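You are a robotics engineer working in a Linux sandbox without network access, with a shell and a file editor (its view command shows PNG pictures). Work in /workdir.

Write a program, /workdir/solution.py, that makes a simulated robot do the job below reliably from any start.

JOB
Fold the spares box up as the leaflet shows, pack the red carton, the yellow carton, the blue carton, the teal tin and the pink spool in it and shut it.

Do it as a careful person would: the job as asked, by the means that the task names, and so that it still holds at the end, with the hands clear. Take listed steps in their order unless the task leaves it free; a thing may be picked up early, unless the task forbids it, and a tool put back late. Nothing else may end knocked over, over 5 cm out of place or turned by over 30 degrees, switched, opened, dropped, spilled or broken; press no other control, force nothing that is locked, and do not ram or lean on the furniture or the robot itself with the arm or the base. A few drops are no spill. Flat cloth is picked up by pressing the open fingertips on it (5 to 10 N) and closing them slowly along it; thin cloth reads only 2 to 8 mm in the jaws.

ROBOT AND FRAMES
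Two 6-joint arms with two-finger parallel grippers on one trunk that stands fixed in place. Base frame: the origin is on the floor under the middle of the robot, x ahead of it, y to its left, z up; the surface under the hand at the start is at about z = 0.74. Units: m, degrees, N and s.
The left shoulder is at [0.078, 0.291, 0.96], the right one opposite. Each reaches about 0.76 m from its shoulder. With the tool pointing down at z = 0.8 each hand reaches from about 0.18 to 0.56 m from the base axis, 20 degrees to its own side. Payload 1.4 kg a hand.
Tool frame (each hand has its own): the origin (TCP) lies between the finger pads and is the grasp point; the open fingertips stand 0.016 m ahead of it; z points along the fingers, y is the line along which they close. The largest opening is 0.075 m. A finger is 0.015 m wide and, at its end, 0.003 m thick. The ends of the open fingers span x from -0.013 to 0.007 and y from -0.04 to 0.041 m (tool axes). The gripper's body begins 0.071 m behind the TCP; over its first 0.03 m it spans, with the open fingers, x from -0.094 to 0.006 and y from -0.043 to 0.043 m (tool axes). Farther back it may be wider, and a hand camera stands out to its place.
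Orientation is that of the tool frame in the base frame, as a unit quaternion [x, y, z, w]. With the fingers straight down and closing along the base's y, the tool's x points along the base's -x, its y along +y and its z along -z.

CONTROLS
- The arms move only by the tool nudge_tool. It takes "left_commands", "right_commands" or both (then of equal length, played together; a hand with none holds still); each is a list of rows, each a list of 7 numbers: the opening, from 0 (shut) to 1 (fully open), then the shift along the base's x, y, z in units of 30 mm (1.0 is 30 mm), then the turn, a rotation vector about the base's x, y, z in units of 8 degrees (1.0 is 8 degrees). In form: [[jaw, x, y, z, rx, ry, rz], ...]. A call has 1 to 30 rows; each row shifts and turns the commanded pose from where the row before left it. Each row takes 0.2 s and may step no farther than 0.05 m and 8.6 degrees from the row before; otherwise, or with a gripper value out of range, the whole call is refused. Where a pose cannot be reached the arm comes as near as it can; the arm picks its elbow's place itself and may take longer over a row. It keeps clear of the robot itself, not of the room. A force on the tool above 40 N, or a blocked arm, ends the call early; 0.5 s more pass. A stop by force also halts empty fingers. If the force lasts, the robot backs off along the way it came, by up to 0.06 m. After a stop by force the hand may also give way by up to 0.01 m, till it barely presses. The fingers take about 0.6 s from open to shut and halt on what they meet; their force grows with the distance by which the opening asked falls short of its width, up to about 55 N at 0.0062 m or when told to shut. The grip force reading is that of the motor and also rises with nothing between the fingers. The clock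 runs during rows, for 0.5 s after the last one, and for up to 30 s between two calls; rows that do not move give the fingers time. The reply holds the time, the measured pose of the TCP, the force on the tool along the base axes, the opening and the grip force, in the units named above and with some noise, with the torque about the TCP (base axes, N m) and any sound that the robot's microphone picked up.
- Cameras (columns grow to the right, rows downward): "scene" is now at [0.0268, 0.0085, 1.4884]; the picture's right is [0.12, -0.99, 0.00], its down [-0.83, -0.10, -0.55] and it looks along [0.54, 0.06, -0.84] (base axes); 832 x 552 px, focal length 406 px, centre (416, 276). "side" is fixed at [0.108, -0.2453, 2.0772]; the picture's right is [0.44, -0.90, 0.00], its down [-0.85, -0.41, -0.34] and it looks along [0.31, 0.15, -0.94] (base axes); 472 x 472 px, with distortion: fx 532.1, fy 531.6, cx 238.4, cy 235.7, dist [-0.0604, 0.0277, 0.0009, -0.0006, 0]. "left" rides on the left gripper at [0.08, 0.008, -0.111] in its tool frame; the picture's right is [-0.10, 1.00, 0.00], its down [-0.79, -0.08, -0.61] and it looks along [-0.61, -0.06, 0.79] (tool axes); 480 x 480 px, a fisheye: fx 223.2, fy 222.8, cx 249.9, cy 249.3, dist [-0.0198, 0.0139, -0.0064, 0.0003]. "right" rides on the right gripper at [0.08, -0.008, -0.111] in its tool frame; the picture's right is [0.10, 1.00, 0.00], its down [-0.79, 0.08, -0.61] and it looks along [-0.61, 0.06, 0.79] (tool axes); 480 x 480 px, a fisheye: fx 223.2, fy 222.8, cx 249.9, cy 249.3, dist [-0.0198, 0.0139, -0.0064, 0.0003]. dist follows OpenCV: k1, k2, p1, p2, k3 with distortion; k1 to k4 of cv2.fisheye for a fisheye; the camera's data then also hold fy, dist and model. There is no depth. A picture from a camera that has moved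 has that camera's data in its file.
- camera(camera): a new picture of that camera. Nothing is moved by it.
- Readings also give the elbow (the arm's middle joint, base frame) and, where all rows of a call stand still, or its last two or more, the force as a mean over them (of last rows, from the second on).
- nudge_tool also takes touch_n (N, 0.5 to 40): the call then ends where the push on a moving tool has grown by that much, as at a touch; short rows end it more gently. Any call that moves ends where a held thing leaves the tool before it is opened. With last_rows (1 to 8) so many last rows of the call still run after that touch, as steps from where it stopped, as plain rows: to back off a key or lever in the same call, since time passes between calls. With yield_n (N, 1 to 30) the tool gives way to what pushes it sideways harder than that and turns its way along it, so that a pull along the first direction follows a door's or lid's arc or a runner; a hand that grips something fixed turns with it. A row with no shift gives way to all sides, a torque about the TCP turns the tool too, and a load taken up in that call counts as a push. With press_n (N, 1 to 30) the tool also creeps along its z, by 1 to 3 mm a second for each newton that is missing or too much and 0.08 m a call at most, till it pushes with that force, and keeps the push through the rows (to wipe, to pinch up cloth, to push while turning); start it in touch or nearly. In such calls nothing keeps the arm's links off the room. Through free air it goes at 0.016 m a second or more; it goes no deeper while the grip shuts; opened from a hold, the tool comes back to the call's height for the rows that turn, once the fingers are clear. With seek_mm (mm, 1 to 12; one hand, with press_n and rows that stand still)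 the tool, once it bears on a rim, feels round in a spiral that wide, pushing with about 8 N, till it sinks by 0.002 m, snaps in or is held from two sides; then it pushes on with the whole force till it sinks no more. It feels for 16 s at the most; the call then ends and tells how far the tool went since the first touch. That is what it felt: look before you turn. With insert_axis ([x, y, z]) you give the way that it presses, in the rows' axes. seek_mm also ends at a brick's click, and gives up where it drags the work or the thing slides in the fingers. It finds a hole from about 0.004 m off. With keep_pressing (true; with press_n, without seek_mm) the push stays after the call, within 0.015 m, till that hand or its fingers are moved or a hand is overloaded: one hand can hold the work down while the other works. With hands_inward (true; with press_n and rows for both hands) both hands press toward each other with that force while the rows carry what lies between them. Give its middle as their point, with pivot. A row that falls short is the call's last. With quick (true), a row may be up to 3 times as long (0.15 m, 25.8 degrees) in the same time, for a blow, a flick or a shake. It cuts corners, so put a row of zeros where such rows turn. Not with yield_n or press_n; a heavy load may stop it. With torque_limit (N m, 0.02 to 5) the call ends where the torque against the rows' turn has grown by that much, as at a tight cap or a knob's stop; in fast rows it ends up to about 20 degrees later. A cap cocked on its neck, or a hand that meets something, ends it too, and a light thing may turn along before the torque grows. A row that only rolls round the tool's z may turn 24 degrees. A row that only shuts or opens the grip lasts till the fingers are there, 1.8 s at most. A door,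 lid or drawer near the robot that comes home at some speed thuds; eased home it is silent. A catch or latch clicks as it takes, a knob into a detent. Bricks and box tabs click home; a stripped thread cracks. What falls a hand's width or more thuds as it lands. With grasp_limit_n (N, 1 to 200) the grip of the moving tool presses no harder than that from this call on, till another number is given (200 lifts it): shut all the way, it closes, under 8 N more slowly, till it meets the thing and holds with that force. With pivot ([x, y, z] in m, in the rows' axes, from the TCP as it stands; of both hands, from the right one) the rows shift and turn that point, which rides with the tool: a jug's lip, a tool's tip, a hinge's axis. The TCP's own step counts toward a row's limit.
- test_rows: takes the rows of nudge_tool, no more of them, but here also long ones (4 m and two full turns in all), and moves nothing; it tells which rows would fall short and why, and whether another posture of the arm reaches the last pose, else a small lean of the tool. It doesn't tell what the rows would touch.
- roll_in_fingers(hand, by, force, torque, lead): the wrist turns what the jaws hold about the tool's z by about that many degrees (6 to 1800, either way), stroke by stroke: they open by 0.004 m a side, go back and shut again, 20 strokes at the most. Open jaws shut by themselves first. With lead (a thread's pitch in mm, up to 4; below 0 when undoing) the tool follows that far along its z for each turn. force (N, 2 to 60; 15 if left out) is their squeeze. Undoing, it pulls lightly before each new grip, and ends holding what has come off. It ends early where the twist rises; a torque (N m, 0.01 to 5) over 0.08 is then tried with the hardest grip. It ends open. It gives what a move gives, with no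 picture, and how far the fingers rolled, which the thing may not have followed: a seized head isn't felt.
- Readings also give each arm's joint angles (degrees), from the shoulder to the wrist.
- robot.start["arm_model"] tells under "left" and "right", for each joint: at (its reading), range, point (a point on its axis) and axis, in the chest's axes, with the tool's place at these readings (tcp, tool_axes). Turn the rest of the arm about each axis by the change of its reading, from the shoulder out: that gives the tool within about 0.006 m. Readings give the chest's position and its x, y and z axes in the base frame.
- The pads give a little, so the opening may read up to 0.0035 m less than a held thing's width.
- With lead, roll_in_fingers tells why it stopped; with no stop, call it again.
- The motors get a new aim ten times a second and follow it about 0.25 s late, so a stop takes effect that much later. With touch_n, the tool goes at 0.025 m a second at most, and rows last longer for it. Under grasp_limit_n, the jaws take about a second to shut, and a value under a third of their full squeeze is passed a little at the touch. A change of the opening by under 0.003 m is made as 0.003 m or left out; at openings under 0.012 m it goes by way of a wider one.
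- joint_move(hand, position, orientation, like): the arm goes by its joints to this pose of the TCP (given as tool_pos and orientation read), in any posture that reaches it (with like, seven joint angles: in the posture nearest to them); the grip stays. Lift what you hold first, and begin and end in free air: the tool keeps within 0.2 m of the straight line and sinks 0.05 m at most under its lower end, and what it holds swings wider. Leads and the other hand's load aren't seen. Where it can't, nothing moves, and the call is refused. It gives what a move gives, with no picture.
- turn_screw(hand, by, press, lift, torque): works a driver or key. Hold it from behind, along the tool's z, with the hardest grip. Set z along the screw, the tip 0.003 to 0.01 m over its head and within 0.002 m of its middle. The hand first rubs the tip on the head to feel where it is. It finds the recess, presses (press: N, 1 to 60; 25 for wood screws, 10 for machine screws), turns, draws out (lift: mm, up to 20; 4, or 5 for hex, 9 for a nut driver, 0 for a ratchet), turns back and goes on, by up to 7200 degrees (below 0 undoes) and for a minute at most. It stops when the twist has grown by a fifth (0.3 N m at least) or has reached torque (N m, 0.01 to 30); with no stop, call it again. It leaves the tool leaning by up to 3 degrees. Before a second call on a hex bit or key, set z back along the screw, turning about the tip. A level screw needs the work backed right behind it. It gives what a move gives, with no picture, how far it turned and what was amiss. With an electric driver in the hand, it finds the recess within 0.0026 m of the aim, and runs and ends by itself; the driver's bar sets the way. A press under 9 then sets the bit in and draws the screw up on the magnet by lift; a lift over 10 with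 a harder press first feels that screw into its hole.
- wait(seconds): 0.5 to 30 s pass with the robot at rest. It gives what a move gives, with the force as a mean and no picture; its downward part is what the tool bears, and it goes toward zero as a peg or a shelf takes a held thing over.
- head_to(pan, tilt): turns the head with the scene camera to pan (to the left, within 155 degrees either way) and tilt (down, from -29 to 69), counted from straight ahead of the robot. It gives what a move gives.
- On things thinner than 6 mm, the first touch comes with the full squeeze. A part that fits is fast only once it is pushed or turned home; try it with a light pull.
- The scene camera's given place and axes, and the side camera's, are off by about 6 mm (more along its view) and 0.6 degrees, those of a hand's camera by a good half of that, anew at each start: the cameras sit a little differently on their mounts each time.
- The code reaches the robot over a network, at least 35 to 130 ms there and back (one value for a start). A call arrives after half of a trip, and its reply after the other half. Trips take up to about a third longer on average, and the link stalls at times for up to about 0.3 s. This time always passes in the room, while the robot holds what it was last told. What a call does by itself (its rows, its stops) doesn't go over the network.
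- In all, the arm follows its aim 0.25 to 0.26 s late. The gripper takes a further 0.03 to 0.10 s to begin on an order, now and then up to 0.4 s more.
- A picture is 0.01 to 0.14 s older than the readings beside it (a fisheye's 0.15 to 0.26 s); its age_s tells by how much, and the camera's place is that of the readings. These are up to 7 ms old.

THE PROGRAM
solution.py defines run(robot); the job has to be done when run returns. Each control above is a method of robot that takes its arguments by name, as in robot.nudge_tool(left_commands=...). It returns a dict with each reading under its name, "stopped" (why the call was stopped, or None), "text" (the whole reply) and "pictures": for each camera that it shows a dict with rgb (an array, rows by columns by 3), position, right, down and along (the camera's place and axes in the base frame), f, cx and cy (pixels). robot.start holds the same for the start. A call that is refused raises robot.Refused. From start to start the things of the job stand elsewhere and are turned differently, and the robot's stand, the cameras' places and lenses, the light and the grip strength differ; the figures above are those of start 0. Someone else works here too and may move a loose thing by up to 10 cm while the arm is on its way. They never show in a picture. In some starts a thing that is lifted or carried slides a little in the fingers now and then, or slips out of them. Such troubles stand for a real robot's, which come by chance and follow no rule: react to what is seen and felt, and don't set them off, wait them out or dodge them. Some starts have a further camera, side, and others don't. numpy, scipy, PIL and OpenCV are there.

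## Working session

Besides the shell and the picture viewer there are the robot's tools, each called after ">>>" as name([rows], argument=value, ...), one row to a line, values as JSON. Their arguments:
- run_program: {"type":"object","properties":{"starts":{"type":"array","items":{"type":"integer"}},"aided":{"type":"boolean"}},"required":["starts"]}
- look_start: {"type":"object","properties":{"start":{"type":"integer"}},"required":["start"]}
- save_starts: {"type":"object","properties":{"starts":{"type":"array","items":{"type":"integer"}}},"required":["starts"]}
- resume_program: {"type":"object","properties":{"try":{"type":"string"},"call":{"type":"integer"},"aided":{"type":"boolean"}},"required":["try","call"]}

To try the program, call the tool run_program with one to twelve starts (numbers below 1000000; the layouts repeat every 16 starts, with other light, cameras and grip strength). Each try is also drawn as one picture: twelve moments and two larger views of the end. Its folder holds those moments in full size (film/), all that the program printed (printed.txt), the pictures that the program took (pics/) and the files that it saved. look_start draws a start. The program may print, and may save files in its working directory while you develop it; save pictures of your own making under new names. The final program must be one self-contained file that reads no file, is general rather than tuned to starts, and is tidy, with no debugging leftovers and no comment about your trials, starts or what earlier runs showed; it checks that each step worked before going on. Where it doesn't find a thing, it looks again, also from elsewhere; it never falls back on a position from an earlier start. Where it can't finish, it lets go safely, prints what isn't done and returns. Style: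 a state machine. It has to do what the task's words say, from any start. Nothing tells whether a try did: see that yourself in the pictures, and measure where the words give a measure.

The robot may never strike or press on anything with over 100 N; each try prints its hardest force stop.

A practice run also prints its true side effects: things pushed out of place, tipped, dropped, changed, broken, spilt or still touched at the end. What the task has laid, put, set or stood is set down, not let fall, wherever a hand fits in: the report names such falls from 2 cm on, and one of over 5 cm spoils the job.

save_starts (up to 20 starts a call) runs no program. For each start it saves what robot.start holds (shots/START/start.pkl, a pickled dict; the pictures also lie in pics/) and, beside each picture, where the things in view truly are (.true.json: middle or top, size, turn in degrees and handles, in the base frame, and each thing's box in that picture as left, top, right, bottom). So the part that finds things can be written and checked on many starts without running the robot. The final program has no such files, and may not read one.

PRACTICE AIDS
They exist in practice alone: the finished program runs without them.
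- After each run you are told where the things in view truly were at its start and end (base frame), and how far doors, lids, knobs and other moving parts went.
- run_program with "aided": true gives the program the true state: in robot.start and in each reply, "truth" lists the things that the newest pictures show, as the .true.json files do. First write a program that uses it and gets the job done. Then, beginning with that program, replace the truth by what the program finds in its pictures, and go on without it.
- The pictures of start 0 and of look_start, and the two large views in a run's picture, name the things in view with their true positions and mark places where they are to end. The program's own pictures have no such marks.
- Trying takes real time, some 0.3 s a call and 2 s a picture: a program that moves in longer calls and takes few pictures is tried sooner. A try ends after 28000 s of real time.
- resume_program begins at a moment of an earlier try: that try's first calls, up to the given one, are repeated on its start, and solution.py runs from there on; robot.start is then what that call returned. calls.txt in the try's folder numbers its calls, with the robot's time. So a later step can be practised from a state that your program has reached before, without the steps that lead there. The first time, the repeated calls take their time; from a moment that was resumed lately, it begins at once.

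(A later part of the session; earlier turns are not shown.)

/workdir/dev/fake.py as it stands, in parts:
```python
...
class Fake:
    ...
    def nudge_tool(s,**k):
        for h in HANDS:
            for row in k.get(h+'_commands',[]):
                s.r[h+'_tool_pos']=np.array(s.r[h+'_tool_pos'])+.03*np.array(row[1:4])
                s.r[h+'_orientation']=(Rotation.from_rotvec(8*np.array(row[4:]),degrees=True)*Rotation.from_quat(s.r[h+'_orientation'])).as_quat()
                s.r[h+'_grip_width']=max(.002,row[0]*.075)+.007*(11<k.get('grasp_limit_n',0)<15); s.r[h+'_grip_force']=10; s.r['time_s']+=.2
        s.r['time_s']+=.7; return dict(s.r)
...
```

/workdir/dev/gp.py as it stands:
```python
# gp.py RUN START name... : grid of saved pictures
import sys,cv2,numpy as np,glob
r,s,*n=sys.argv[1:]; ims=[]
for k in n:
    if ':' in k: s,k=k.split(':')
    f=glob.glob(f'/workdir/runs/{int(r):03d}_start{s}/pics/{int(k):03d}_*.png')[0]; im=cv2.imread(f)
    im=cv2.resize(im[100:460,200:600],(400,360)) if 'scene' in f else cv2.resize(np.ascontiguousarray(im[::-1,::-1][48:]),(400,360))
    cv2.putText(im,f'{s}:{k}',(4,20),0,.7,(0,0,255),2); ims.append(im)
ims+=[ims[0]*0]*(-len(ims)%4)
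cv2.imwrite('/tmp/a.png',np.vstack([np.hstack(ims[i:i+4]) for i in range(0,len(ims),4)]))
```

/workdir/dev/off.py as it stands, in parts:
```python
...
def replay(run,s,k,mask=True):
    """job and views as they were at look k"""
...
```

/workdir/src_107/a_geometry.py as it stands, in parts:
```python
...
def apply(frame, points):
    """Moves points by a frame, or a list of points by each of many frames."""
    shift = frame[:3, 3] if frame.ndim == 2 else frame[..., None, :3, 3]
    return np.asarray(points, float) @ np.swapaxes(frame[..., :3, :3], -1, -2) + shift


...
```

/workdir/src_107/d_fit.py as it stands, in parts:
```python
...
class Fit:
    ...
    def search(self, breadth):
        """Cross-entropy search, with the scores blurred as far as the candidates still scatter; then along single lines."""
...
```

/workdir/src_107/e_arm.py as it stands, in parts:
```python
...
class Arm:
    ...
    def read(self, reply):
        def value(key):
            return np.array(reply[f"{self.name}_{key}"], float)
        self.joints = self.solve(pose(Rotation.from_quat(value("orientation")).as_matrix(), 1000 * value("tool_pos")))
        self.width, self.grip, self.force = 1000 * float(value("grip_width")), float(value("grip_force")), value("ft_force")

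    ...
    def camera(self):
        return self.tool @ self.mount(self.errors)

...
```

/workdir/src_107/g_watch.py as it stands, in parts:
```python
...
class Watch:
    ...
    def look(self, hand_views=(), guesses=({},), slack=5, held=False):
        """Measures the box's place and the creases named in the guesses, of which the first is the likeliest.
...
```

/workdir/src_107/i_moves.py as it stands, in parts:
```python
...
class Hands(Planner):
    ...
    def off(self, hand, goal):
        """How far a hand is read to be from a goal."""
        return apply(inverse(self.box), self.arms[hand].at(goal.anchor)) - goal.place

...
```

View /tmp/a.png

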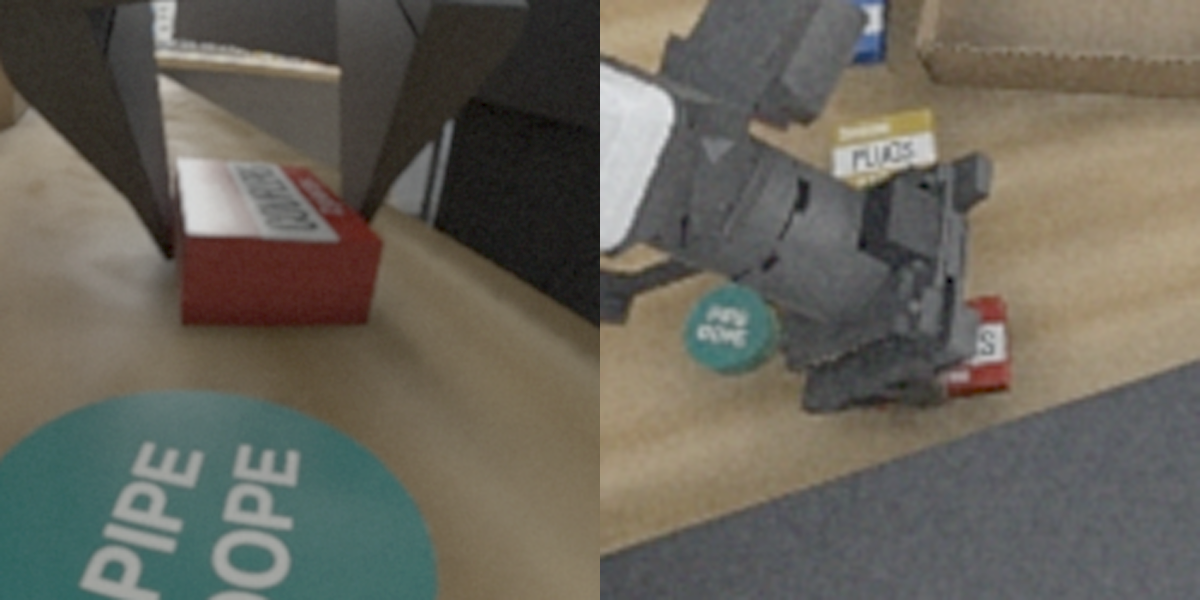

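```bash
cd /workdir; cat > dev/grips.py <<'E'
import re,glob,sys,numpy as np
W={'red':44,'yel':40,'blu':42,'tea':42,'pin':54}; R=[]
for run in sys.argv[1:]:
  for f in sorted(glob.glob(f'/workdir/runs/{int(run):03d}_*/log.txt')):
    for blk in re.split(r'^@ ',open(f).read(),flags=re.M):
        m=re.search(r'^= pack_spare (\w+) \w+ (\S+) \[([^\]]*)\]',blk,re.M)
        if not m: continue
        g=[x for x in re.findall(r'(?:pack_spare|stow)\+\d+ L\[([^\]]*)\] off\[([^\]]*)\] F\S+ \S+ \S+ w(\S+) g(\S+)',blk)]
        k=next((i for i,x in enumerate(g) if float(x[3])>4),None)
        if k is None: continue
        sl=re.search(r'TROUBLE (.*)',blk); v=list(map(int,m[3].split()))
        R.append((f[14:-8],int(f[14:-8].split('start')[1])%16,m[1][:3],v,g[k][0],g[k][1],float(g[k][2])-W[m[1][:3]],[x[2] for x in g[k+1:k+2]],g[k][3],sl[1][:30] if sl else ''))
print(len(R),'grips; dw pct',np.percentile([r[6] for r in R if r[3][0]%180==0],[5,50,95]),'cant',np.percentile([abs(r[3][2]) for r in R],[50,90,97]),'offz',np.percentile([int(r[5].split()[2]) for r in R],[5,50,95]))
for r in R:
    if r[-1] or abs(r[3][2])>=4 or r[6]>1.5: print(*r[:6],'%.1f'%r[6],*r[7:])
E
python3 dev/grips.py 81 89 94 97 99 101 107
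```

```text
346 grips; dw pct [-1.8 -0.4  1.4] cant [ 1.    8.   12.65] offz [-3. -1.  1.]
081_start1 1 red [180, 15, 0, 20, 0, 20] -153 222 4 0 0 -1 -0.3 ['24.2'] 9 stopped in row 6 (left hand): 
081_start10 10 blu [270, 14, 0, 20, 0, 20] 115 268 4 -1 0 -2 19.2 ['61.2'] 7 
081_start14 14 red [180, 32, 13, 13, 0, 20] -241 121 10 -2 1 -1 3.1 ['45.5'] 11 
081_start14 14 red [180, -4, 13, 20, 1, 22] -78 29 14 -6 -4 28 -24.0 ['0.0'] 9 the red carton isn't in the ha
081_start14 14 red [180, -2, 14, 17, 7, 34] -82 28 14 -4 -2 28 -24.8 ['0.0'] 10 the red carton isn't in the ha
081_start14 14 red [180, 17, 15, 14, 0, 20] -85 29 14 -2 -5 29 -23.7 ['0.0'] 11 the red carton isn't in the ha
081_start14 14 red [270, -10, -8, 20, 2, 20] -77 31 11 -1 0 -1 23.1 ['66.6'] 6 
081_start15 15 blu [270, 24, 2, 20, 0, 20] 2 162 5 -1 0 -1 19.0 ['61.0'] 11 
081_start4 4 pin [0, 24, 1, 22, -32, 10] 125 336 5 -1 1 -1 -2.2 ['38.6'] 8 stopped in row 13 (left hand):
089_start12 12 blu [180, 36, -13, 20, 0, 20] 237 160 9 2 -1 0 3.5 ['45.5'] 9 the blue carton doesn't go dow
089_start12 12 blu [180, 36, -13, 20, 0, 20] 235 160 8 3 -2 2 3.0 ['45.0'] 8 the blue carton doesn't go dow
089_start12 12 blu [180, 36, -13, 20, 0, 21] 238 159 14 -3 2 -5 3.2 ['45.0'] 9 the blue carton doesn't go dow
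089_start12 12 blu [180, 34, -14, 20, 2, 26] 233 160 12 1 0 -1 2.7 ['44.7'] 9 the blue carton doesn't go dow
089_start12 12 blu [180, 34, -14, 20, 2, 26] 232 156 13 0 1 -3 3.2 ['45.2'] 8 the blue carton doesn't go dow
089_start12 12 blu [180, 33, -12, 20, 0, 20] 230 156 10 -1 -1 -1 2.2 ['44.2'] 10 
089_start13 13 blu [0, 15, 7, 20, 1, 20] 189 179 8 -1 0 -1 0.5 ['42.5'] 10 
089_start21 5 blu [270, 16, 0, 22, 3, 7] 180 121 5 0 1 -2 18.9 ['60.9'] 13 
094_start12 12 yel [180, 9, -6, 20, 1, 23] 102 224 8 -2 0 -4 1.3 ['41.3'] 9 
094_start12 12 blu [180, 38, -13, 20, 0, 21] 263 34 10 -1 0 -1 2.5 ['44.5'] 7 
094_start14 14 red [180, 35, 12, 13, 0, 20] -250 64 10 -1 1 0 3.1 ['45.5'] 12 
094_start14 14 yel [180, 10, -5, 20, 0, 20] -148 105 7 -1 1 -2 0.8 ['40.8'] 12 
094_start14 14 blu [180, 8, 7, 20, 0, 21] 53 168 7 -2 1 -1 0.6 ['42.6'] 7 
094_start21 5 yel [180, 13, 5, 20, 1, 22] -9 209 6 -2 0 -2 0.8 ['40.8'] 14 
094_start21 5 blu [180, 12, -6, 20, 0, 20] 212 129 7 -1 0 -2 0.3 ['42.3'] 13 
094_start24 8 yel [180, 9, 5, 20, 1, 22] -55 253 6 0 1 -2 0.8 ['40.8'] 12 
094_start25 9 yel [180, 11, 4, 20, 0, 20] -3 212 9 -3 2 -3 0.6 ['40.6'] 12 
094_start25 9 blu [180, 16, -4, 20, 0, 20] 144 168 6 0 0 -2 -0.1 ['41.9'] 10 
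094_start26 10 blu [180, 13, -7, 20, 0, 20] 155 294 9 -1 1 -2 0.5 ['42.5'] 12 
094_start30 14 red [180, 34, 12, 13, -3, 19] -249 121 9 0 0 0 2.9 ['46.8'] 11 
094_start30 14 yel [180, 8, 6, 20, 1, 21] -145 163 8 -2 0 -1 0.6 ['40.6'] 13 
094_start30 14 blu [0, 13, 7, 20, 0, 20] 62 193 8 -1 2 -3 0.8 ['42.8'] 11 
094_start36 4 red [180, 29, 0, 20, 0, 20] -203 226 6 -1 0 -1 0.6 ['14.0'] 10 stopped in row 7 (left hand): 
094_start36 4 yel [180, 9, 4, 20, 1, 22] -87 265 6 -1 1 -1 0.8 ['40.8'] 12 
094_start36 4 blu [180, 14, -4, 20, 0, 20] 235 274 5 0 -1 0 0.2 ['42.2'] 8 
094_start38 6 yel [0, 9, 4, 20, 1, 22] -25 316 6 0 0 -3 0.8 ['40.8'] 11 
094_start39 7 yel [180, 11, 4, 20, 0, 20] -18 164 6 1 -1 0 0.7 ['40.3'] 10 
094_start39 7 blu [180, 20, 7, 20, 0, 20] 86 210 5 1 -1 2 0.5 ['42.5'] 9 
097_start16 0 yel [180, 11, 4, 20, 0, 20] 19 236 6 -1 1 0 0.7 ['40.7'] 12 
097_start16 0 blu [270, 25, 6, 20, 0, 20] 135 310 8 -3 0 -1 20.6 ['62.6'] 7 
097_start17 1 yel [180, 12, 4, 20, 0, 20] -13 330 5 1 0 -1 0.8 ['40.5'] 11 
097_start18 2 yel [0, 11, 4, 20, 0, 20] 22 360 7 -1 0 -1 0.3 ['40.3'] 12 
097_start18 2 blu [180, 13, -7, 20, 0, 20] 228 233 9 -2 1 -2 0.7 ['42.7'] 11 
097_start19 3 blu [180, 11, -7, 20, 0, 20] 148 143 7 -1 -1 -1 1.0 ['43.0'] 9 
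097_start29 13 red [180, 35, -6, 20, 0, 20] -212 171 9 -1 -1 0 1.1 ['44.7'] 11 
097_start29 13 yel [180, 9, 5, 20, 1, 21] -85 220 5 -1 0 0 0.7 ['40.7'] 14 
097_start29 13 blu [180, 14, -6, 20, 0, 20] 193 160 7 0 -1 -3 0.7 ['42.7'] 11 
097_start31 15 blu [180, 22, 8, 20, 0, 20] 59 166 11 -2 2 -2 0.7 ['42.7'] 8 
097_start32 0 yel [180, 8, 6, 20, 1, 21] 62 223 10 -4 1 -4 0.9 ['27.0'] 12 stopped in row 7 (left hand): 
097_start32 0 yel [180, 13, 5, 18, 10, 40] 71 162 9 -3 1 -5 0.6 ['40.6'] 11 
097_start32 0 blu [0, 23, 13, 20, 0, 20] 178 292 12 -3 1 -2 1.7 ['43.7'] 14 
097_start32 0 tea [0, 15, 0, 20, 0, 20] 9 308 4 -2 1 -2 -0.8 ['22.3'] 11 stopped in row 5 (left hand): 
097_start34 2 yel [0, 9, 4, 20, 1, 22] 36 256 6 0 0 -1 0.7 ['40.7'] 13 
097_start34 2 blu [0, 31, 8, 20, -3, 19] 124 232 8 1 0 0 0.9 ['42.9'] 8 
097_start35 3 yel [180, 8, 6, 20, 1, 21] -134 208 7 -2 0 -2 1.4 ['41.4'] 13 
097_start35 3 blu [0, 12, 7, 20, 0, 20] 152 161 7 -1 0 -2 1.0 ['43.0'] 10 
097_start43 11 yel [0, 9, 6, 20, 1, 21] -103 170 8 0 0 -2 1.0 ['40.7'] 12 
097_start43 11 blu [180, 12, -5, 20, -1, 34] 168 159 6 0 0 -2 0.5 ['42.5'] 10 
097_start47 15 yel [180, 9, 5, 20, 1, 21] -64 189 7 -2 1 -2 1.1 ['39.4'] 6 
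097_start47 15 blu [270, 26, 5, 20, 0, 20] 13 176 7 -1 1 -1 20.6 ['62.6'] 6 
099_start17 1 red [180, 33, -3, 20, 0, 20] -207 237 7 -2 0 -1 0.1 ['44.1'] 11 the left hand can't reach its 
099_start17 1 yel [180, 8, 6, 20, 1, 21] -101 304 7 -1 -2 -1 1.1 ['41.1'] 12 
099_start17 1 blu [180, 11, -8, 20, 0, 20] 215 219 10 -4 1 -3 0.9 ['42.9'] 10 
099_start18 2 yel [0, 8, 6, 20, 1, 21] 20 316 9 -1 1 -3 1.1 ['41.1'] 10 
099_start18 2 blu [270, 29, 7, 20, 0, 20] 112 316 9 -1 0 -1 20.1 ['62.1'] 13 
099_start19 3 yel [180, 8, 6, 20, 1, 21] -82 282 7 0 1 -2 1.2 ['41.2'] 11 
099_start19 3 blu [180, 11, -8, 20, 0, 20] 186 169 10 -1 1 -2 0.8 ['42.8'] 9 
099_start23 7 yel [180, 9, 6, 20, 0, 20] -74 145 7 -2 0 -1 1.2 ['41.2'] 12 
099_start23 7 blu [270, 26, 5, 20, 0, 20] 24 206 6 0 0 0 20.0 ['62.0'] 11 
099_start28 12 yel [0, 11, 6, 20, 1, 22] 77 246 7 0 1 -2 1.3 ['41.3'] 10 
099_start28 12 blu [180, 39, -11, 20, 0, 20] 275 186 9 1 0 1 1.0 ['43.0'] 10 
099_start33 1 yel [180, 8, 6, 20, 1, 21] -75 283 7 0 -1 -2 1.2 ['41.2'] 11 
099_start33 1 blu [180, 10, -8, 20, 0, 20] 209 209 8 0 0 -2 1.0 ['43.0'] 12 
099_start37 5 yel [180, 8, 6, 20, 1, 21] -138 162 7 -3 2 0 0.7 ['40.7'] 13 
099_start37 5 blu [180, 17, -5, 17, 0, 20] 154 118 7 -2 3 -1 0.1 ['42.1'] 12 
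099_start40 8 yel [180, 8, 6, 20, 1, 21] -30 257 7 0 0 -3 1.3 ['41.3'] 7 
099_start40 8 blu [270, 26, 5, 20, 0, 20] 70 259 6 0 0 0 19.7 ['61.7'] 13 
099_start41 9 yel [180, 8, 6, 20, 1, 21] -49 208 7 -1 0 0 0.7 ['40.7'] 14 
099_start41 9 blu [270, 23, 4, 21, -24, 9] 101 217 6 -1 0 0 20.1 ['62.1'] 9 
099_start42 10 red [180, 22, 1, 20, 9, 32] -173 314 4 0 0 -2 0.2 ['44.2'] 7 the left hand can't reach its 
099_start42 10 yel [180, 9, 6, 20, 0, 21] -174 282 5 0 0 0 1.0 ['41.0'] 13 
099_start42 10 blu [270, 15, 4, 20, 0, 20] 154 280 6 0 1 -2 20.0 ['62.0'] 9 
099_start47 15 yel [180, 8, 6, 20, 1, 21] -75 197 9 -2 0 -3 1.3 ['41.1'] 8 
099_start47 15 blu [180, 10, -8, 20, 0, 20] 143 143 8 -1 0 -2 0.7 ['42.7'] 13 
099_start52 4 yel [180, 8, 6, 20, 1, 21] -75 273 7 0 1 -2 1.0 ['41.0'] 12 
099_start52 4 blu [180, 14, -5, 20, 17, -7] 233 284 9 -3 0 -3 0.2 ['42.2'] 11 
101_start48 0 yel [180, 11, 5, 19, 8, 36] 72 286 6 0 1 -2 0.3 ['40.3'] 14 
101_start48 0 blu [270, 26, -5, 20, 0, 20] 231 281 5 1 -1 1 19.9 ['61.9'] 11 
101_start49 1 yel [180, 10, 6, 19, 5, 31] 3 333 7 0 0 -2 1.2 ['41.2'] 11 
101_start49 1 blu [180, 12, -8, 20, 0, 20] 247 200 4 1 -3 2 1.0 ['40.9'] 11 
101_start51 3 yel [180, 8, 6, 20, 1, 21] -131 221 8 -2 0 -2 2.3 ['40.0'] 6 the yellow carton doesn't go d
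101_start51 3 yel [180, 8, 6, 20, 1, 21] -132 220 7 -1 0 -2 1.4 ['40.7'] 12 
101_start51 3 blu [180, 11, -8, 20, 0, 20] 167 146 8 -2 0 -2 1.0 ['43.0'] 12 
101_start53 5 yel [180, 9, 6, 19, 3, 27] 4 191 7 -2 0 0 1.0 ['40.2'] 12 
101_start53 5 blu [0, 9, 8, 20, 0, 20] 223 91 8 -1 2 -3 0.9 ['42.9'] 12 
101_start54 6 yel [0, 8, 6, 20, 1, 21] -12 306 8 -1 0 -2 0.8 ['40.8'] 13 
101_start54 6 blu [180, 11, -8, 20, 0, 20] 234 262 9 -1 1 -2 0.4 ['42.4'] 13 
101_start55 7 yel [180, 15, -5, 20, 17, -7] -94 190 7 -1 0 -1 0.8 ['40.8'] 10 
101_start55 7 blu [180, 14, -8, 20, 0, 20] 130 173 8 -1 0 -1 0.9 ['42.9'] 13 
101_start58 10 yel [180, 9, 6, 19, 3, 27] -73 308 7 -2 -1 -2 1.3 ['41.3'] 7 
101_start58 10 blu [180, 12, 6, 18, 9, 39] 106 256 7 -2 2 -3 0.5 ['42.5'] 11 
101_start59 11 yel [0, 8, 6, 20, 1, 21] -63 218 5 -1 2 -1 1.0 ['41.0'] 12 
101_start59 11 blu [0, 12, 8, 20, 0, 20] 200 167 10 0 0 -4 0.9 ['42.9'] 10 
101_start60 12 yel [0, 8, 6, 20, 1, 21] 148 210 7 2 -1 -1 1.2 ['41.2'] 11 
101_start60 12 blu [180, 39, -12, 20, 0, 21] 261 154 13 0 0 -2 1.8 ['43.7'] 8 
101_start61 13 yel [180, 12, 5, 18, 9, 37] 26 309 8 -2 0 -3 1.2 ['41.2'] 12 
101_start61 13 blu [0, 13, 8, 20, 0, 20] 249 181 8 1 0 -1 1.0 ['43.0'] 11 
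101_start62 14 red [180, 35, 12, 13, -3, 19] -262 101 9 -1 0 0 2.8 ['27.2'] 10 stopped in row 4 (left hand): 
101_start62 14 red [180, 33, 8, 17, 0, 20] -245 87 8 -2 1 -1 1.6 ['45.2'] 9 
101_start62 14 yel [180, 8, 6, 20, 1, 21] -160 142 7 -1 -1 -1 0.8 ['40.8'] 12 
101_start62 14 blu [180, 8, -8, 20, 0, 20] 64 163 9 -1 0 -2 0.4 ['42.4'] 11 
101_start63 15 yel [180, 8, 6, 20, 1, 21] -66 187 8 -1 0 -2 0.9 ['40.9'] 14 
101_start63 15 blu [270, 28, 7, 20, 0, 20] 11 174 7 -1 0 0 20.9 ['62.9'] 7 
107_start62 14 red [180, 35, 12, 13, 0, 20] -246 114 9 -1 0 2 2.4 ['30.0'] 9 stopped in row 16 (left hand):
107_start62 14 blu [180, 8, -8, 20, 1, 22] 72 152 6 -1 1 1 1.2 ['43.2'] 8 
107_start68 4 yel [180, 8, 6, 20, 1, 21] 44 301 7 -1 1 -2 0.9 ['40.9'] 11 
107_start68 4 blu [180, 28, -8, 20, 0, 20] 185 349 8 -1 0 0 0.9 ['42.9'] 10 
107_start75 11 yel [0, 8, 6, 20, 1, 21] -22 228 7 -1 1 -1 1.0 ['40.2'] 12 
107_start75 11 blu [180, 28, -8, 20, 0, 20] 132 236 8 0 1 0 1.3 ['43.3'] 7 
```

```bash
cd /workdir; cat > solution.py <<'E'
import numpy as np
def run(robot):
    def step(rows):
        r=robot.nudge_tool(left_commands=rows); c=robot.camera(camera='left')
        t=[t for t in c['truth'] if t['name']=='red carton']
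        print(r['time_s'],np.round(1000*np.array(r['left_tool_pos'])),'w%.1f g%.0f'%(1000*r['left_grip_width'],r['left_grip_force']),r['stopped'],*[(np.round(1000*(np.array(t['centre'])-r['left_tool_pos'])).tolist(),t['yaw'],t['tilt']) for t in t])
    step([[0]*7])
    for k in range(4): step([[0,0,0,.33,0,0,0]]*2)
    for k in range(7): step([[0]*7]*8)
E
```

```text
(no output)
```

>>> resume_program(try="runs/108_start78", call=617, aided=true)

```text
start 78: the program ran to its end; ended at 1509 s after 24 calls; force stops 0; side effects: sp couplers is still touched; picture: runs/111_start78/film.png
truly, at the start (base frame, m): spares box middle [0.348, -0.234, 0.741], turned 179.0 degrees; red carton middle [0.229, 0.063, 0.751], turned -99.0 degrees; spares box inside top [0.348, -0.235, 0.743], turned 179.0 degrees; yellow carton middle [0.339, 0.069, 0.751], turned -97.0 degrees; blue carton middle [0.427, 0.086, 0.751], turned -105.0 degrees; teal tin middle [0.272, 0.161, 0.751], turned -117.0 degrees; pink spool middle [0.36, 0.175, 0.748], turned -87.0 degrees; spares box front wall middle [0.351, -0.117, 0.741], turned to -0.0 degrees (shut 90.0, open 0.0); spares box wall top middle [0.352, -0.09, 0.741], turned to -0.0 degrees (shut 90.0, open 0.0); spares box inner wall middle [0.353, -0.062, 0.741], turned to 0.0 degrees (shut 90.0, open 0.0); spares box right front ear middle [0.225, -0.113, 0.741], turned to -0.0 degrees (shut 90.0, open 0.0); spares box right side middle [0.222, -0.23, 0.741], turned to 0.0 degrees (shut 90.0, open 0.0); spares box left front ear middle [0.477, -0.119, 0.741], turned to -0.0 degrees (shut 90.0, open 0.0); spares box left side middle [0.474, -0.237, 0.741], turned to 0.0 degrees (shut 90.0, open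 0.0); spares box back wall middle [0.345, -0.35, 0.741], turned to -0.0 degrees (shut 90.0, open 0.0); spares box right back ear middle [0.219, -0.346, 0.741], turned to 0.0 degrees (shut 90.0, open 0.0)
truly, at the end (base frame, m): spares box middle [0.44, -0.086, 0.741], turned 159.0 degrees; red carton middle [0.226, 0.065, 0.824], turned -100.0 degrees; spares box inside top [0.439, -0.087, 0.743], turned 159.0 degrees; yellow carton middle [0.339, 0.069, 0.751], turned -97.0 degrees; blue carton middle [0.427, 0.086, 0.751], turned -105.0 degrees; teal tin middle [0.272, 0.161, 0.751], turned -117.0 degrees; pink spool middle [0.36, 0.175, 0.748], turned -87.0 degrees; spares box right side middle [0.346, -0.049, 0.766], turned to 90.0 degrees (shut 90.0, open 0.0); spares box right back ear middle [0.338, -0.143, 0.766], turned to 85.3 degrees (shut 90.0, open 0.0); spares box wall top middle [0.472, -0.003, 0.791], turned to 87.5 degrees (shut 90.0, open 0.0); spares box inner wall middle [0.471, -0.007, 0.767], turned to 91.6 degrees (shut 90.0, open 0.0); spares box front wall middle [0.474, 0.0, 0.766], turned to 89.4 degrees (shut 90.0, open 0.0); spares box lid flap middle [0.338, -0.345, 0.871], turned to 75.0 degrees (shut 90.0, open 0.0); spares box right lid wing middle [0.276, -0.24, 0.824], turned to 91.0 degrees (shut 90.0, open 0.0); spares box back wall middle [0.398, -0.192, 0.751], turned to 23.6 degrees (shut 90.0, open 0.0); spares box lid middle [0.363, -0.282, 0.806], turned to 7.8 degrees (shut 90.0, open 0.0)
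truly, parts that move: spares box front wall turns from 90 (shut) to 0 (open) degrees: -0 at the start, -0 to 89.4 on the way, 89.4 at the end; spares box wall top turns from 90 (shut) to 0 (open) degrees: -0 at the start, -0 to 87.5 on the way, 87.5 at the end; spares box inner wall turns from 90 (shut) to 0 (open) degrees: 0 at the start, 0 to 91.6 on the way, 91.6 at the end; spares box right front ear turns from 90 (shut) to 0 (open) degrees: -0 at the start, -0 to 89.6 on the way, 89.6 at the end; spares box right side turns from 90 (shut) to 0 (open) degrees: 0 at the start, 0 to 90 on the way, 90 at the end; spares box left front ear turns from 90 (shut) to 0 (open) degrees: -0 at the start, -0 to -0 on the way, -0 at the end; spares box left side turns from 90 (shut) to 0 (open) degrees: 0 at the start, 0 to 0 on the way, 0 at the end; spares box back wall turns from 90 (shut) to 0 (open) degrees: -0 at the start, -0 to 23.6 on the way, 23.6 at the end
1488.9 [222.  62. 770.] w47.3 g11 None ([8.0, 1.0, -19.0], -100.0, 0)
1489.9 [220.  65. 785.] w46.9 g10 None ([6.0, 0.0, -19.0], -100.0, 1)
1490.9 [220.  66. 806.] w46.9 g10 None ([6.0, 1.0, -19.0], -100.0, 1)
1491.9 [219.  66. 824.] w46.9 g10 None ([7.0, 1.0, -20.0], -100.0, 1)
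1492.9 [219.  65. 844.] w46.9 g9 None ([7.0, -0.0, -20.0], -100.0, 1)
1495.2 [219.  65. 844.] w46.9 g10 None ([7.0, -0.0, -20.0], -100.0, 1)
1497.4 [219.  65. 844.] w46.9 g9 None ([7.0, -0.0, -20.0], -100.0, 1)
1499.6 [219.  65. 844.] w46.9 g9 None ([7.0, -0.0, -20.0], -100.0, 1)
1501.8 [219.  65. 844.] w46.9 g9 None ([7.0, -0.0, -20.0], -100.0, 1)
1504.0 [219.  65. 844.] w46.9 g9 None ([7.0, -0.0, -20.0], -100.0, 1)
1506.2 [219.  65. 844.] w46.9 g10 None ([7.0, -0.0, -20.0], -100.0, 1)
1508.5 [219.  65. 844.] w46.9 g10 None ([7.0, -0.0, -20.0], -100.0, 2)
```

```bash
cd /workdir; cat > solution.py <<'E'
import numpy as np
from scipy.spatial.transform import Rotation as R
def run(robot):
    def step(rows):
        r=robot.nudge_tool(left_commands=rows); c=robot.camera(camera='left')
        t=[t for t in c['truth'] if t['name']=='red carton']
        print(r['time_s'],np.round(1000*np.array(r['left_tool_pos'])),'w%.1f g%.0f'%(1000*r['left_grip_width'],r['left_grip_force']),r['stopped'],*[(np.round(1000*R.from_quat(r['left_orientation']).inv().apply(np.array(t['centre'])-r['left_tool_pos'])).tolist(),t['yaw'],t['tilt']) for t in t]); return r
    step([[0]*7])
    r=step([[0,0,0,.55,0,0,0]]*5)
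    d=(np.array([.4239,-.0392,.8492])-r['left_tool_pos'])/.03/20; w=(R.from_quat([.752,.574,-.259,.195])*R.from_quat(r['left_orientation']).inv()).as_rotvec(degrees=True)/8/20
    for k in range(6): step([[0,*d.tolist(),*w.tolist()]]*4)
    step([[0]*7]*10)
E
```

```text
(no output)
```

>>> resume_program(try="runs/108_start78", call=617, aided=true)

```text
start 78: the program ran to its end; ended at 1502 s after 18 calls; force stops 0; side effects: sp couplers was dropped, not set down; red carton was let fall 7 cm into its place; picture: runs/112_start78/film.png
truly, at the start (base frame, m): spares box middle [0.348, -0.234, 0.741], turned 179.0 degrees; red carton middle [0.229, 0.063, 0.751], turned -99.0 degrees; spares box inside top [0.348, -0.235, 0.743], turned 179.0 degrees; yellow carton middle [0.339, 0.069, 0.751], turned -97.0 degrees; blue carton middle [0.427, 0.086, 0.751], turned -105.0 degrees; teal tin middle [0.272, 0.161, 0.751], turned -117.0 degrees; pink spool middle [0.36, 0.175, 0.748], turned -87.0 degrees; spares box front wall middle [0.351, -0.117, 0.741], turned to -0.0 degrees (shut 90.0, open 0.0); spares box wall top middle [0.352, -0.09, 0.741], turned to -0.0 degrees (shut 90.0, open 0.0); spares box inner wall middle [0.353, -0.062, 0.741], turned to 0.0 degrees (shut 90.0, open 0.0); spares box right front ear middle [0.225, -0.113, 0.741], turned to -0.0 degrees (shut 90.0, open 0.0); spares box right side middle [0.222, -0.23, 0.741], turned to 0.0 degrees (shut 90.0, open 0.0); spares box left front ear middle [0.477, -0.119, 0.741], turned to -0.0 degrees (shut 90.0, open 0.0); spares box left side middle [0.474, -0.237, 0.741], turned to 0.0 degrees (shut 90.0, open 0.0); spares box back wall middle [0.345, -0.35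, 0.741], turned to -0.0 degrees (shut 90.0, open 0.0); spares box right back ear middle [0.219, -0.346, 0.741], turned to 0.0 degrees (shut 90.0, open 0.0)
truly, at the end (base frame, m): spares box middle [0.44, -0.087, 0.741], turned 159.0 degrees; red carton middle [0.451, -0.05, 0.754], turned -120.0 degrees; spares box inside top [0.439, -0.089, 0.743], turned 159.0 degrees; yellow carton middle [0.339, 0.069, 0.751], turned -97.0 degrees; blue carton middle [0.427, 0.086, 0.751], turned -105.0 degrees; teal tin middle [0.272, 0.161, 0.751], turned -117.0 degrees; pink spool middle [0.36, 0.175, 0.748], turned -87.0 degrees; spares box wall top middle [0.472, -0.005, 0.791], turned to 87.5 degrees (shut 90.0, open 0.0); spares box inner wall middle [0.471, -0.008, 0.767], turned to 91.6 degrees (shut 90.0, open 0.0); spares box front wall middle [0.473, -0.002, 0.766], turned to 89.4 degrees (shut 90.0, open 0.0); spares box left side middle [0.534, -0.124, 0.766], turned to 89.7 degrees (shut 90.0, open 0.0); spares box right side middle [0.345, -0.05, 0.766], turned to 90.0 degrees (shut 90.0, open 0.0); spares box left back ear middle [0.476, -0.198, 0.766], turned to 85.7 degrees (shut 90.0, open 0.0); spares box right back ear middle [0.338, -0.144, 0.766], turned to 85.2 degrees (shut 90.0, open 0.0); spares box back wall middle [0.398, -0.194, 0.751], turned to 23.4 degrees (shut 90.0, open 0.0); box leaflet middle [0.666, -0.192, 0.873], turned -95.0 degrees
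truly, parts that move: spares box front wall turns from 90 (shut) to 0 (open) degrees: -0 at the start, -0 to 89.4 on the way, 89.4 at the end; spares box wall top turns from 90 (shut) to 0 (open) degrees: -0 at the start, -0 to 87.5 on the way, 87.5 at the end; spares box inner wall turns from 90 (shut) to 0 (open) degrees: 0 at the start, 0 to 91.6 on the way, 91.6 at the end; spares box right front ear turns from 90 (shut) to 0 (open) degrees: -0 at the start, -0 to 89.6 on the way, 89.6 at the end; spares box right side turns from 90 (shut) to 0 (open) degrees: 0 at the start, 0 to 90 on the way, 90 at the end; spares box left front ear turns from 90 (shut) to 0 (open) degrees: -0 at the start, -0 to -0 on the way, -0 at the end; spares box left side turns from 90 (shut) to 0 (open) degrees: 0 at the start, 0 to 89.7 on the way, 89.7 at the end; spares box back wall turns from 90 (shut) to 0 (open) degrees: -0 at the start, -0 to 23.6 on the way, 23.4 at the end
1488.9 [222.  62. 770.] w47.3 g11 None ([13.0, 11.0, 12.0], -100.0, 0)
1490.5 [220.  64. 847.] w46.9 g10 None ([13.0, 10.0, 14.0], -100.0, 1)
1491.9 [261.  45. 850.] w46.9 g9 None ([11.0, 9.0, 15.0], -101.0, 1)
1493.3 [301.  22. 850.] w46.9 g10 None ([11.0, 9.0, 15.0], -102.0, 3)
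1494.7 [341.   2. 850.] w46.7 g9 None ([11.0, 8.0, 16.0], -103.0, 5)
1496.1 [381. -19. 850.] w46.7 g8 None ([12.0, 6.0, 17.0], -104.0, 7)
1497.5 [422. -38. 849.] w46.6 g8 None ([12.0, 5.0, 18.0], -105.0, 8)
1499.3 [467. -62. 856.] w30.9 g0 stopped in row 4 (left hand): the held thing left the tool; the commanded pose is now the measured one ([68.0, -24.0, 75.0], -120.0, 0)
1501.9 [466. -62. 857.] w0.0 g36 None ([69.0, -23.0, 75.0], -120.0, 0)
```

```bash
cd /workdir; cp final_107.py solution.py; for r in 097 099 101 102 107 108; do echo $r $(cat runs/${r}_*/printed.txt | grep -o "the [a-z]* [a-z]* isn't where" | awk '{print $2}' | sort | uniq -c | tr -s ' \n' ' '); done; cat dev/sphand.py; python3 dev/sphand.py 107 101 99 2>&1 | tail -30; ls runs/108_start79/pics | grep scene.png | tail -16 | tr '\n' ' '; echo; ls runs/108_start86/pics | grep png | tail -72 | tr '\n' ' '
```

```text
097 3 red 1 yellow
099 5 red 2 yellow
101 1 blue 4 red 1 teal
102 1 pink 2 red
107 1 blue 1 red
108 2 blue 10 red 1 teal
import sys; A=sys.argv[1:]
exec(open('/workdir/dev/off.py').read())
R={}
for run in A:
  for d in sorted(glob.glob(f'/workdir/runs/{int(run):03d}_*')):
    txt=open(d+'/log.txt').read()
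    for m in re.finditer(r'spare (\d+) hand (\w+ \w+) \[(-?\d+) (-?\d+)\] ([\d.]+)',txt):
        j=load(d,int(re.findall(r'^@ (\d+) pack',txt[:m.start()],re.M)[-1])); p=pic(d,int(m[1])); a=j.arms['left']; a.joints=a.posture(Goal((400,100,800),stance(0,15))); a.joints=a.solve(p.pose@inverse(a.nominal_mount))
        s=_find_spare(m[2],p,a.camera,j.spares[m[2]].frame[:3,3],110,j.table,{n:s for n,s in j.spares.items() if n not in j.packed})
        R.setdefault(m[2],[]).append((float(m[5]),s.match if s else 0,getattr(s,'density',0)))
for n,r in R.items(): print(n,len(r),*(I(100*np.percentile(c,[0,5,20,50])) for c in np.array(r).T))
for n in ('red carton','blue carton'): print(n,' '.join(I(100*np.array(r)) for r in R[n]))
red carton 39 [27 28 32 48] [0 28 30 47] [0 0 0 0]
yellow carton 30 [31 36 50 55] [31 36 49 55] [0 0 0 0]
blue carton 29 [40 59 64 72] [40 60 65 72] [0 0 0 0]
teal tin 28 [30 53 59 65] [31 53 59 64] [0 0 0 0]
pink spool 27 [56 58 61 63] [65 66 68 71] [0 0 0 0]
red carton [41 43 0] [43 43 0] [37 0 0] [69 69 0] [54 57 0] [50 51 0] [59 59 0] [27 29 0] [30 30 0] [59 59 0] [56 55 0] [53 53 0] [48 48 0] [28 28 0] [28 28 0] [41 41 0] [60 59 0] [40 42 0] [41 41 0] [45 46 0] [45 45 0] [60 60 0] [61 62 0] [61 60 0] [30 30 0] [29 29 0] [48 47 0] [37 37 0] [33 33 0] [57 55 0] [65 67 0] [55 52 0] [34 34 0] [54 54 0] [63 63 0] [60 61 0] [29 29 0] [30 30 0] [65 65 0]
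blue carton [59 61 0] [72 72 0] [68 68 0] [64 65 0] [78 78 0] [74 74 0] [68 68 0] [74 73 0] [69 69 0] [71 70 0] [40 40 0] [62 67 0] [71 71 0] [59 60 0] [73 73 0] [73 72 0] [78 78 0] [75 74 0] [78 78 0] [64 64 0] [77 77 0] [62 62 0] [73 73 0] [67 65 0] [79 79 0] [78 78 0] [78 77 0] [67 67 0] [73 73 0]
702_scene.png 703_scene.png 706_scene.png 720_scene.png 721_scene.png 724_scene.png 739_scene.png 740_scene.png 743_scene.png 758_scene.png 759_scene.png 762_scene.png 778_scene.png 791_scene.png 799_scene.png 800_scene.png 
547_scene.png 549_left.png 550_scene.png 555_right.png 556_scene.png 569_right.png 571_scene.png 573_left.png 574_scene.png 579_right.png 580_scene.png 592_right.png 594_scene.png 595_scene.png 597_left.png 598_scene.png 604_left.png 606_scene.png 608_left.png 609_scene.png 611_left.png 623_left.png 625_scene.png 626_scene.png 628_left.png 629_scene.png 631_left.png 643_left.png 645_scene.png 646_scene.png 648_left.png 649_scene.png 655_left.png 657_scene.png 658_scene.png 660_left.png 661_scene.png 667_left.png 669_scene.png 670_scene.png 672_left.png 673_scene.png 679_left.png 681_scene.png 682_scene.png 684_left.png 685_scene.png 687_left.png 698_left.png 700_scene.png 701_scene.png 703_left.png 704_scene.png 706_left.png 717_left.png 719_scene.png 720_scene.png 722_left.png 723_scene.png 725_left.png 735_left.png 737_scene.png 738_scene.png 740_left.png 741_scene.png 756_left.png 757_scene.png 770_left.png 771_scene.png 777_left.png 779_scene.png 780_scene.png 
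```

```bash
cd /workdir; python3 dev/gp.py 108 79 759 86:645 648 649 660 661 672 673 684 685 597 598
```

```text
(no output)
```

View /tmp/a.png

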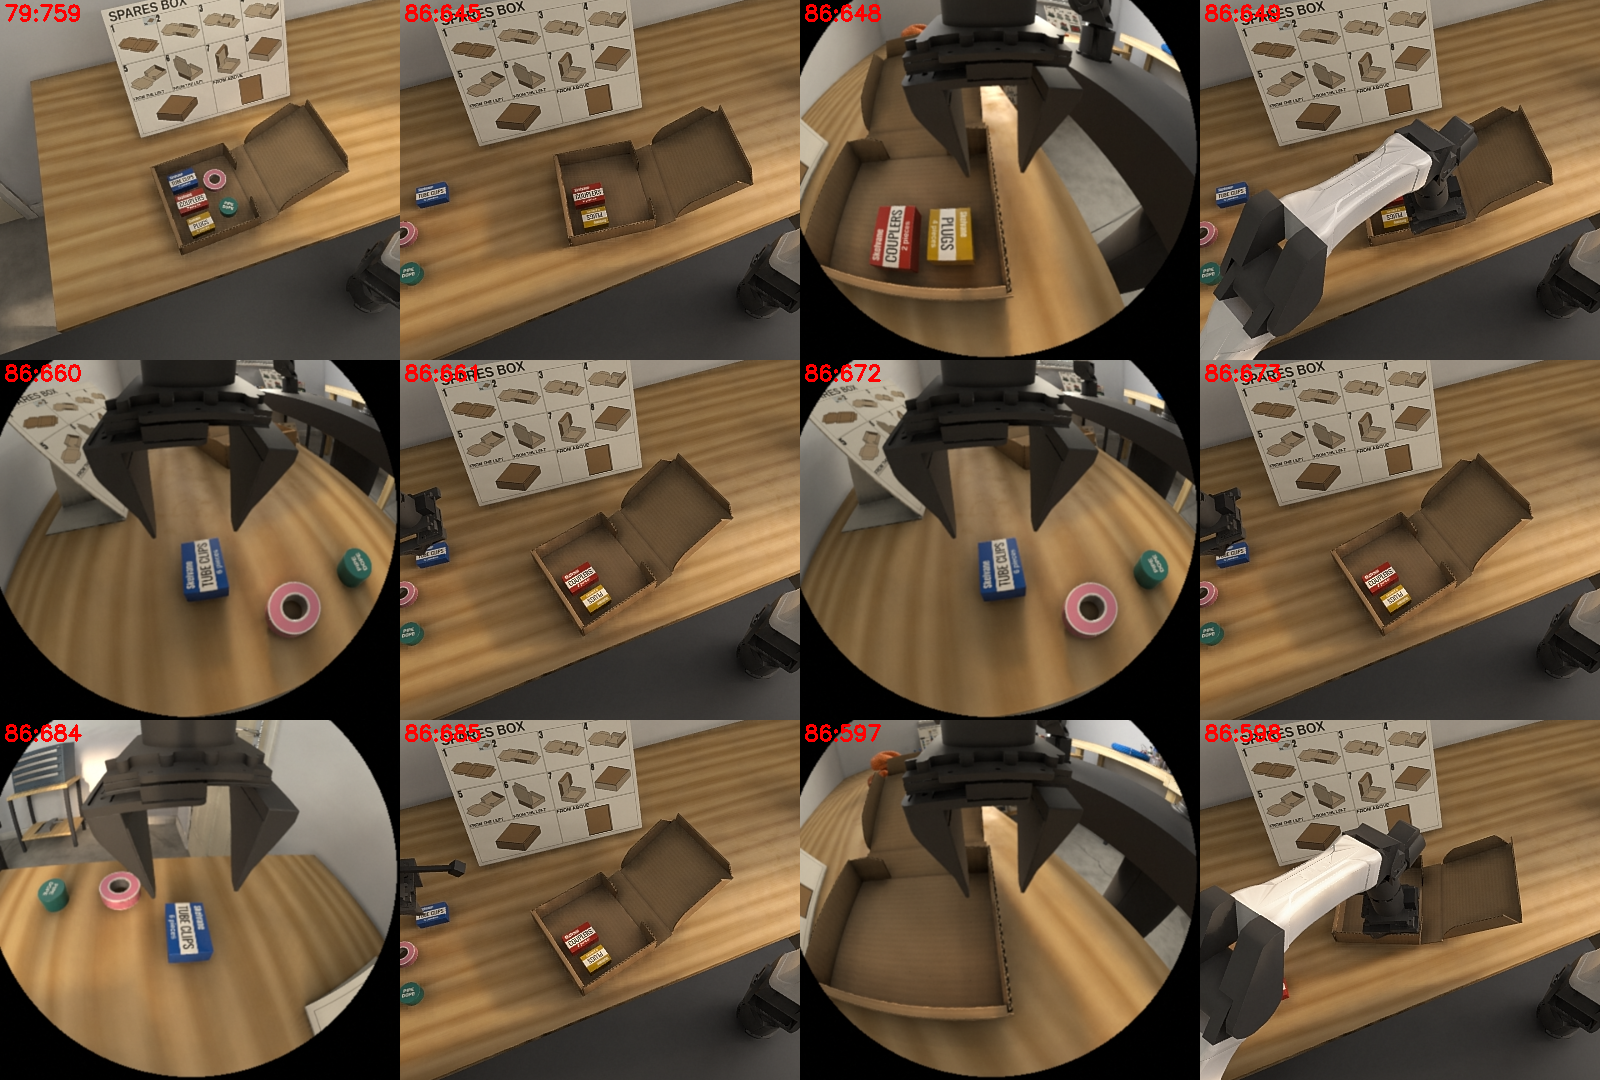

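```bash
cd /workdir; python3 - <<'E'
import re,glob,numpy as np
R=[];O={}
for run in (97,99,101,107):
  for f in sorted(glob.glob(f'runs/{run:03d}_*/log.txt')):
    for blk in re.split(r'^@ ',open(f).read(),flags=re.M)[1:]:
        st=blk.split()[1]
        for m in re.finditer(r'^    \d+ look (\d+) (\d+) (\S+) d(\[.*?\]).*\n\s+\d+ (\w+)\+\d+ [LR]\[(-?\d+) (-?\d+)',blk,re.M):
            if m[5]=='pack_spare': R.append((np.hypot(int(m[6]),int(m[7])),float(m[3]),int(m[2]),f[5:-8],m[1]))
            elif run>97: O.setdefault(m[5],[]).append(float(m[3]))
for a,b in ((0,150),(150,200),(200,250),(250,300),(300,350),(350,600)):
    x=[r[1] for r in R if a<=r[0]<b]; print(a,len(x),np.percentile(x,[0,10,50]))
print(sorted(R,key=lambda r:r[1])[:6])
for k,x in O.items(): print(k,len(x),np.percentile(x,[0,5,50]))
E
cat src/c_picture.py; sed -n 1,140p src/d_fit.py | grep -n -i -E "share|matched|known|hidden"
```

```text
0 2 [0.9   0.901 0.905]
150 19 [0.62 0.67 0.95]
200 39 [0.62 0.73 0.94]
250 67 [0.6   0.776 0.95 ]
300 55 [0.63  0.804 0.96 ]
350 34 [0.67 0.91 0.97]
[(np.float64(252.05158202241066), 0.6, 65, '099_start19', '76'), (np.float64(174.7512517837855), 0.62, 167, '101_start62', '86'), (np.float64(215.5017401321855), 0.62, 168, '107_start62', '81'), (np.float64(333.0135132393279), 0.63, 191, '101_start49', '68'), (np.float64(319.4401352366355), 0.64, 183, '099_start42', '70'), (np.float64(250.83261350948763), 0.65, 126, '097_start29', '78')]
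settle 121 [0.72 0.76 0.87]
hold_down 252 [0.77 0.82 0.9 ]
heave 90 [0.63   0.7045 0.86  ]
take_wall 437 [0.69 0.81 0.91]
fold_ear 130 [0.63 0.79 0.9 ]
roll_over 28 [0.82   0.8435 0.9   ]
bend 114 [0.64 0.74 0.89]
# ---------------------------------------------------------------- pictures

class Picture:
    """A camera's picture with its lens and its pose as the robot reads it."""

    def __init__(self, data):
        self.rgb = np.ascontiguousarray(data["rgb"])
        axes = np.array([data["right"], data["down"], data["along"]], float).T
        self.pose = pose(Rotation.from_matrix(axes).as_matrix(), 1000 * np.asarray(data["position"], float))
        self.focal = vec(data["f"], data.get("fy", data["f"]))
        self.centre = vec(data["cx"], data["cy"]) - 0.5
        self.fisheye = data.get("model") == "fisheye"
        self.dist = np.asarray(data.get("dist", np.zeros(5)), float)
        red, green, blue = np.moveaxis(np.log(self.rgb.astype(np.float32) + 4), 2, 0)
        self.open = np.pad(np.ones_like(red[4:-4, 4:-4]), 4)
        # brightness, yellowness and redness; light and shade add to the first alone
        self.tones = np.dstack([(red + green + blue) / 3, (red + green) / 2 - blue, red - green])

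    def pixels(self, points):
        """Where points given in the camera's own frame show."""
        x, y, z = np.moveaxis(points, -1, 0)
        k = self.dist
        if self.fisheye:
            radius = np.hypot(x, y) + 1e-9
            angle = np.arctan2(radius, z)
            gain = angle * np.polyval([k[3], k[2], k[1], k[0], 1], np.minimum(angle, 1.5) ** 2) / radius
            u, v = x * gain, y * gain
        else:
            a, b = x / np.maximum(z, 1), y / np.maximum(z, 1)
            r2 = a * a + b * b
            gain = np.polyval([k[4], k[1], k[0], 1], r2)
            u = a * gain + 2 * k[2] * a * b + k[3] * (r2 + 2 * a * a)
            v = b * gain + 2 * k[3] * a * b + k[2] * (r2 + 2 * b * b)
        return np.stack([u, v], -1) * self.focal + self.centre

    def hide(self, centres, radii):
        """Leaves out what lies behind some balls, which are given in the camera's frame."""
        for (column, row), radius in zip(self.pixels(centres), self.focal[0] * radii / np.maximum(centres[:, 2], 100)):
            cv2.circle(self.open, (int(column), int(row)), int(radius), 0, -1)

    def shows(self, pixels):
        inside = self.sample(pixels, self.open) > 0.5
        return inside & (np.linalg.norm(pixels - self.centre, axis=-1) < 236) if self.fisheye else inside

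    def sample(self, pixels, image=None):
        grid = pixels.astype(np.float32).reshape(pixels.shape[0], -1, 2)
        values = cv2.remap(self.tones if image is None else image, grid, None, cv2.INTER_LINEAR)
        return values.reshape(pixels.shape[:-1] + values.shape[2:])


61:        """Each stroke's share of the line that it shows on; strokes that fall together count as one."""
107:        self.matched, self.share, self.merit = 0, 0.0, -np.inf
```

```bash
cd /workdir; cat > /tmp/t.py <<'E'
exec(open('/workdir/dev/off.py').read())
for r,s,k in ((99,19,76),(101,62,86),(107,62,81),(101,49,68),(99,42,70),(97,29,78)):
    for hv in (1,0):
        j,V,L=replay(r,s,k)
        try: j.look(V[1:]*hv,L['guesses'],L['slack'])
        except Trouble as t: print(t)
E
python3 /tmp/t.py
```

```text
    633 look 0 65 0.60 d[0 0 0] err[1 -5 0]  3s
    633 look 1 40 1.00 d[0 0 0] err[1 -5 0]  0s
    700 look 2 167 0.62 d[0 0 0] err[7 -9 -1]  3s
    700 look 3 141 0.97 d[0 0 0] err[7 -9 -1]  0s
    670 look 4 168 0.62 d[0 0 0] err[7 -10 0]  4s
    670 look 5 138 0.95 d[0 0 0] err[7 -10 0]  0s
    563 look 6 191 0.63 d[0 0 0] err[2 0 0]  4s
    563 look 7 165 0.98 d[0 0 0] err[2 0 0]  0s
    601 look 8 183 0.64 d[0 0 0] err[2 -2 0]  3s
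    601 look 9 142 0.99 d[0 0 0] err[2 -2 0]  0s
    647 look 10 124 0.66 d[0 -1 0] err[-1 -10 -1]  3s
    647 look 11 101 0.97 d[0 -1 0] err[-1 -10 -1]  0s
```

```bash
cd /workdir; A=$(python3 - <<'E'
import glob,os
o=[]
for s,n in ((76,2),(79,2),(80,1),(81,3),(83,2),(84,2)):
    P=sorted((int(os.path.basename(f).split('_')[0]),'left' in f) for f in glob.glob(f'runs/108_start{s}/pics/*.png'))
    k=[b[0] for z,a,b,c in zip(P,P[1:],P[2:],P[3:]) if b[0]>480 and z[1] and not a[1] and b[1] and c[1] and b[0]-a[0]==2]
    o+=[f'{s}:{i}' for i in k[:n]]
print(*o)
E
); echo $A; python3 dev/gp.py 108 76 $A
```

```text
76:678 76:692 79:644 79:658 80:630 81:621 81:635 81:649 83:635 83:649 84:609 84:624
```

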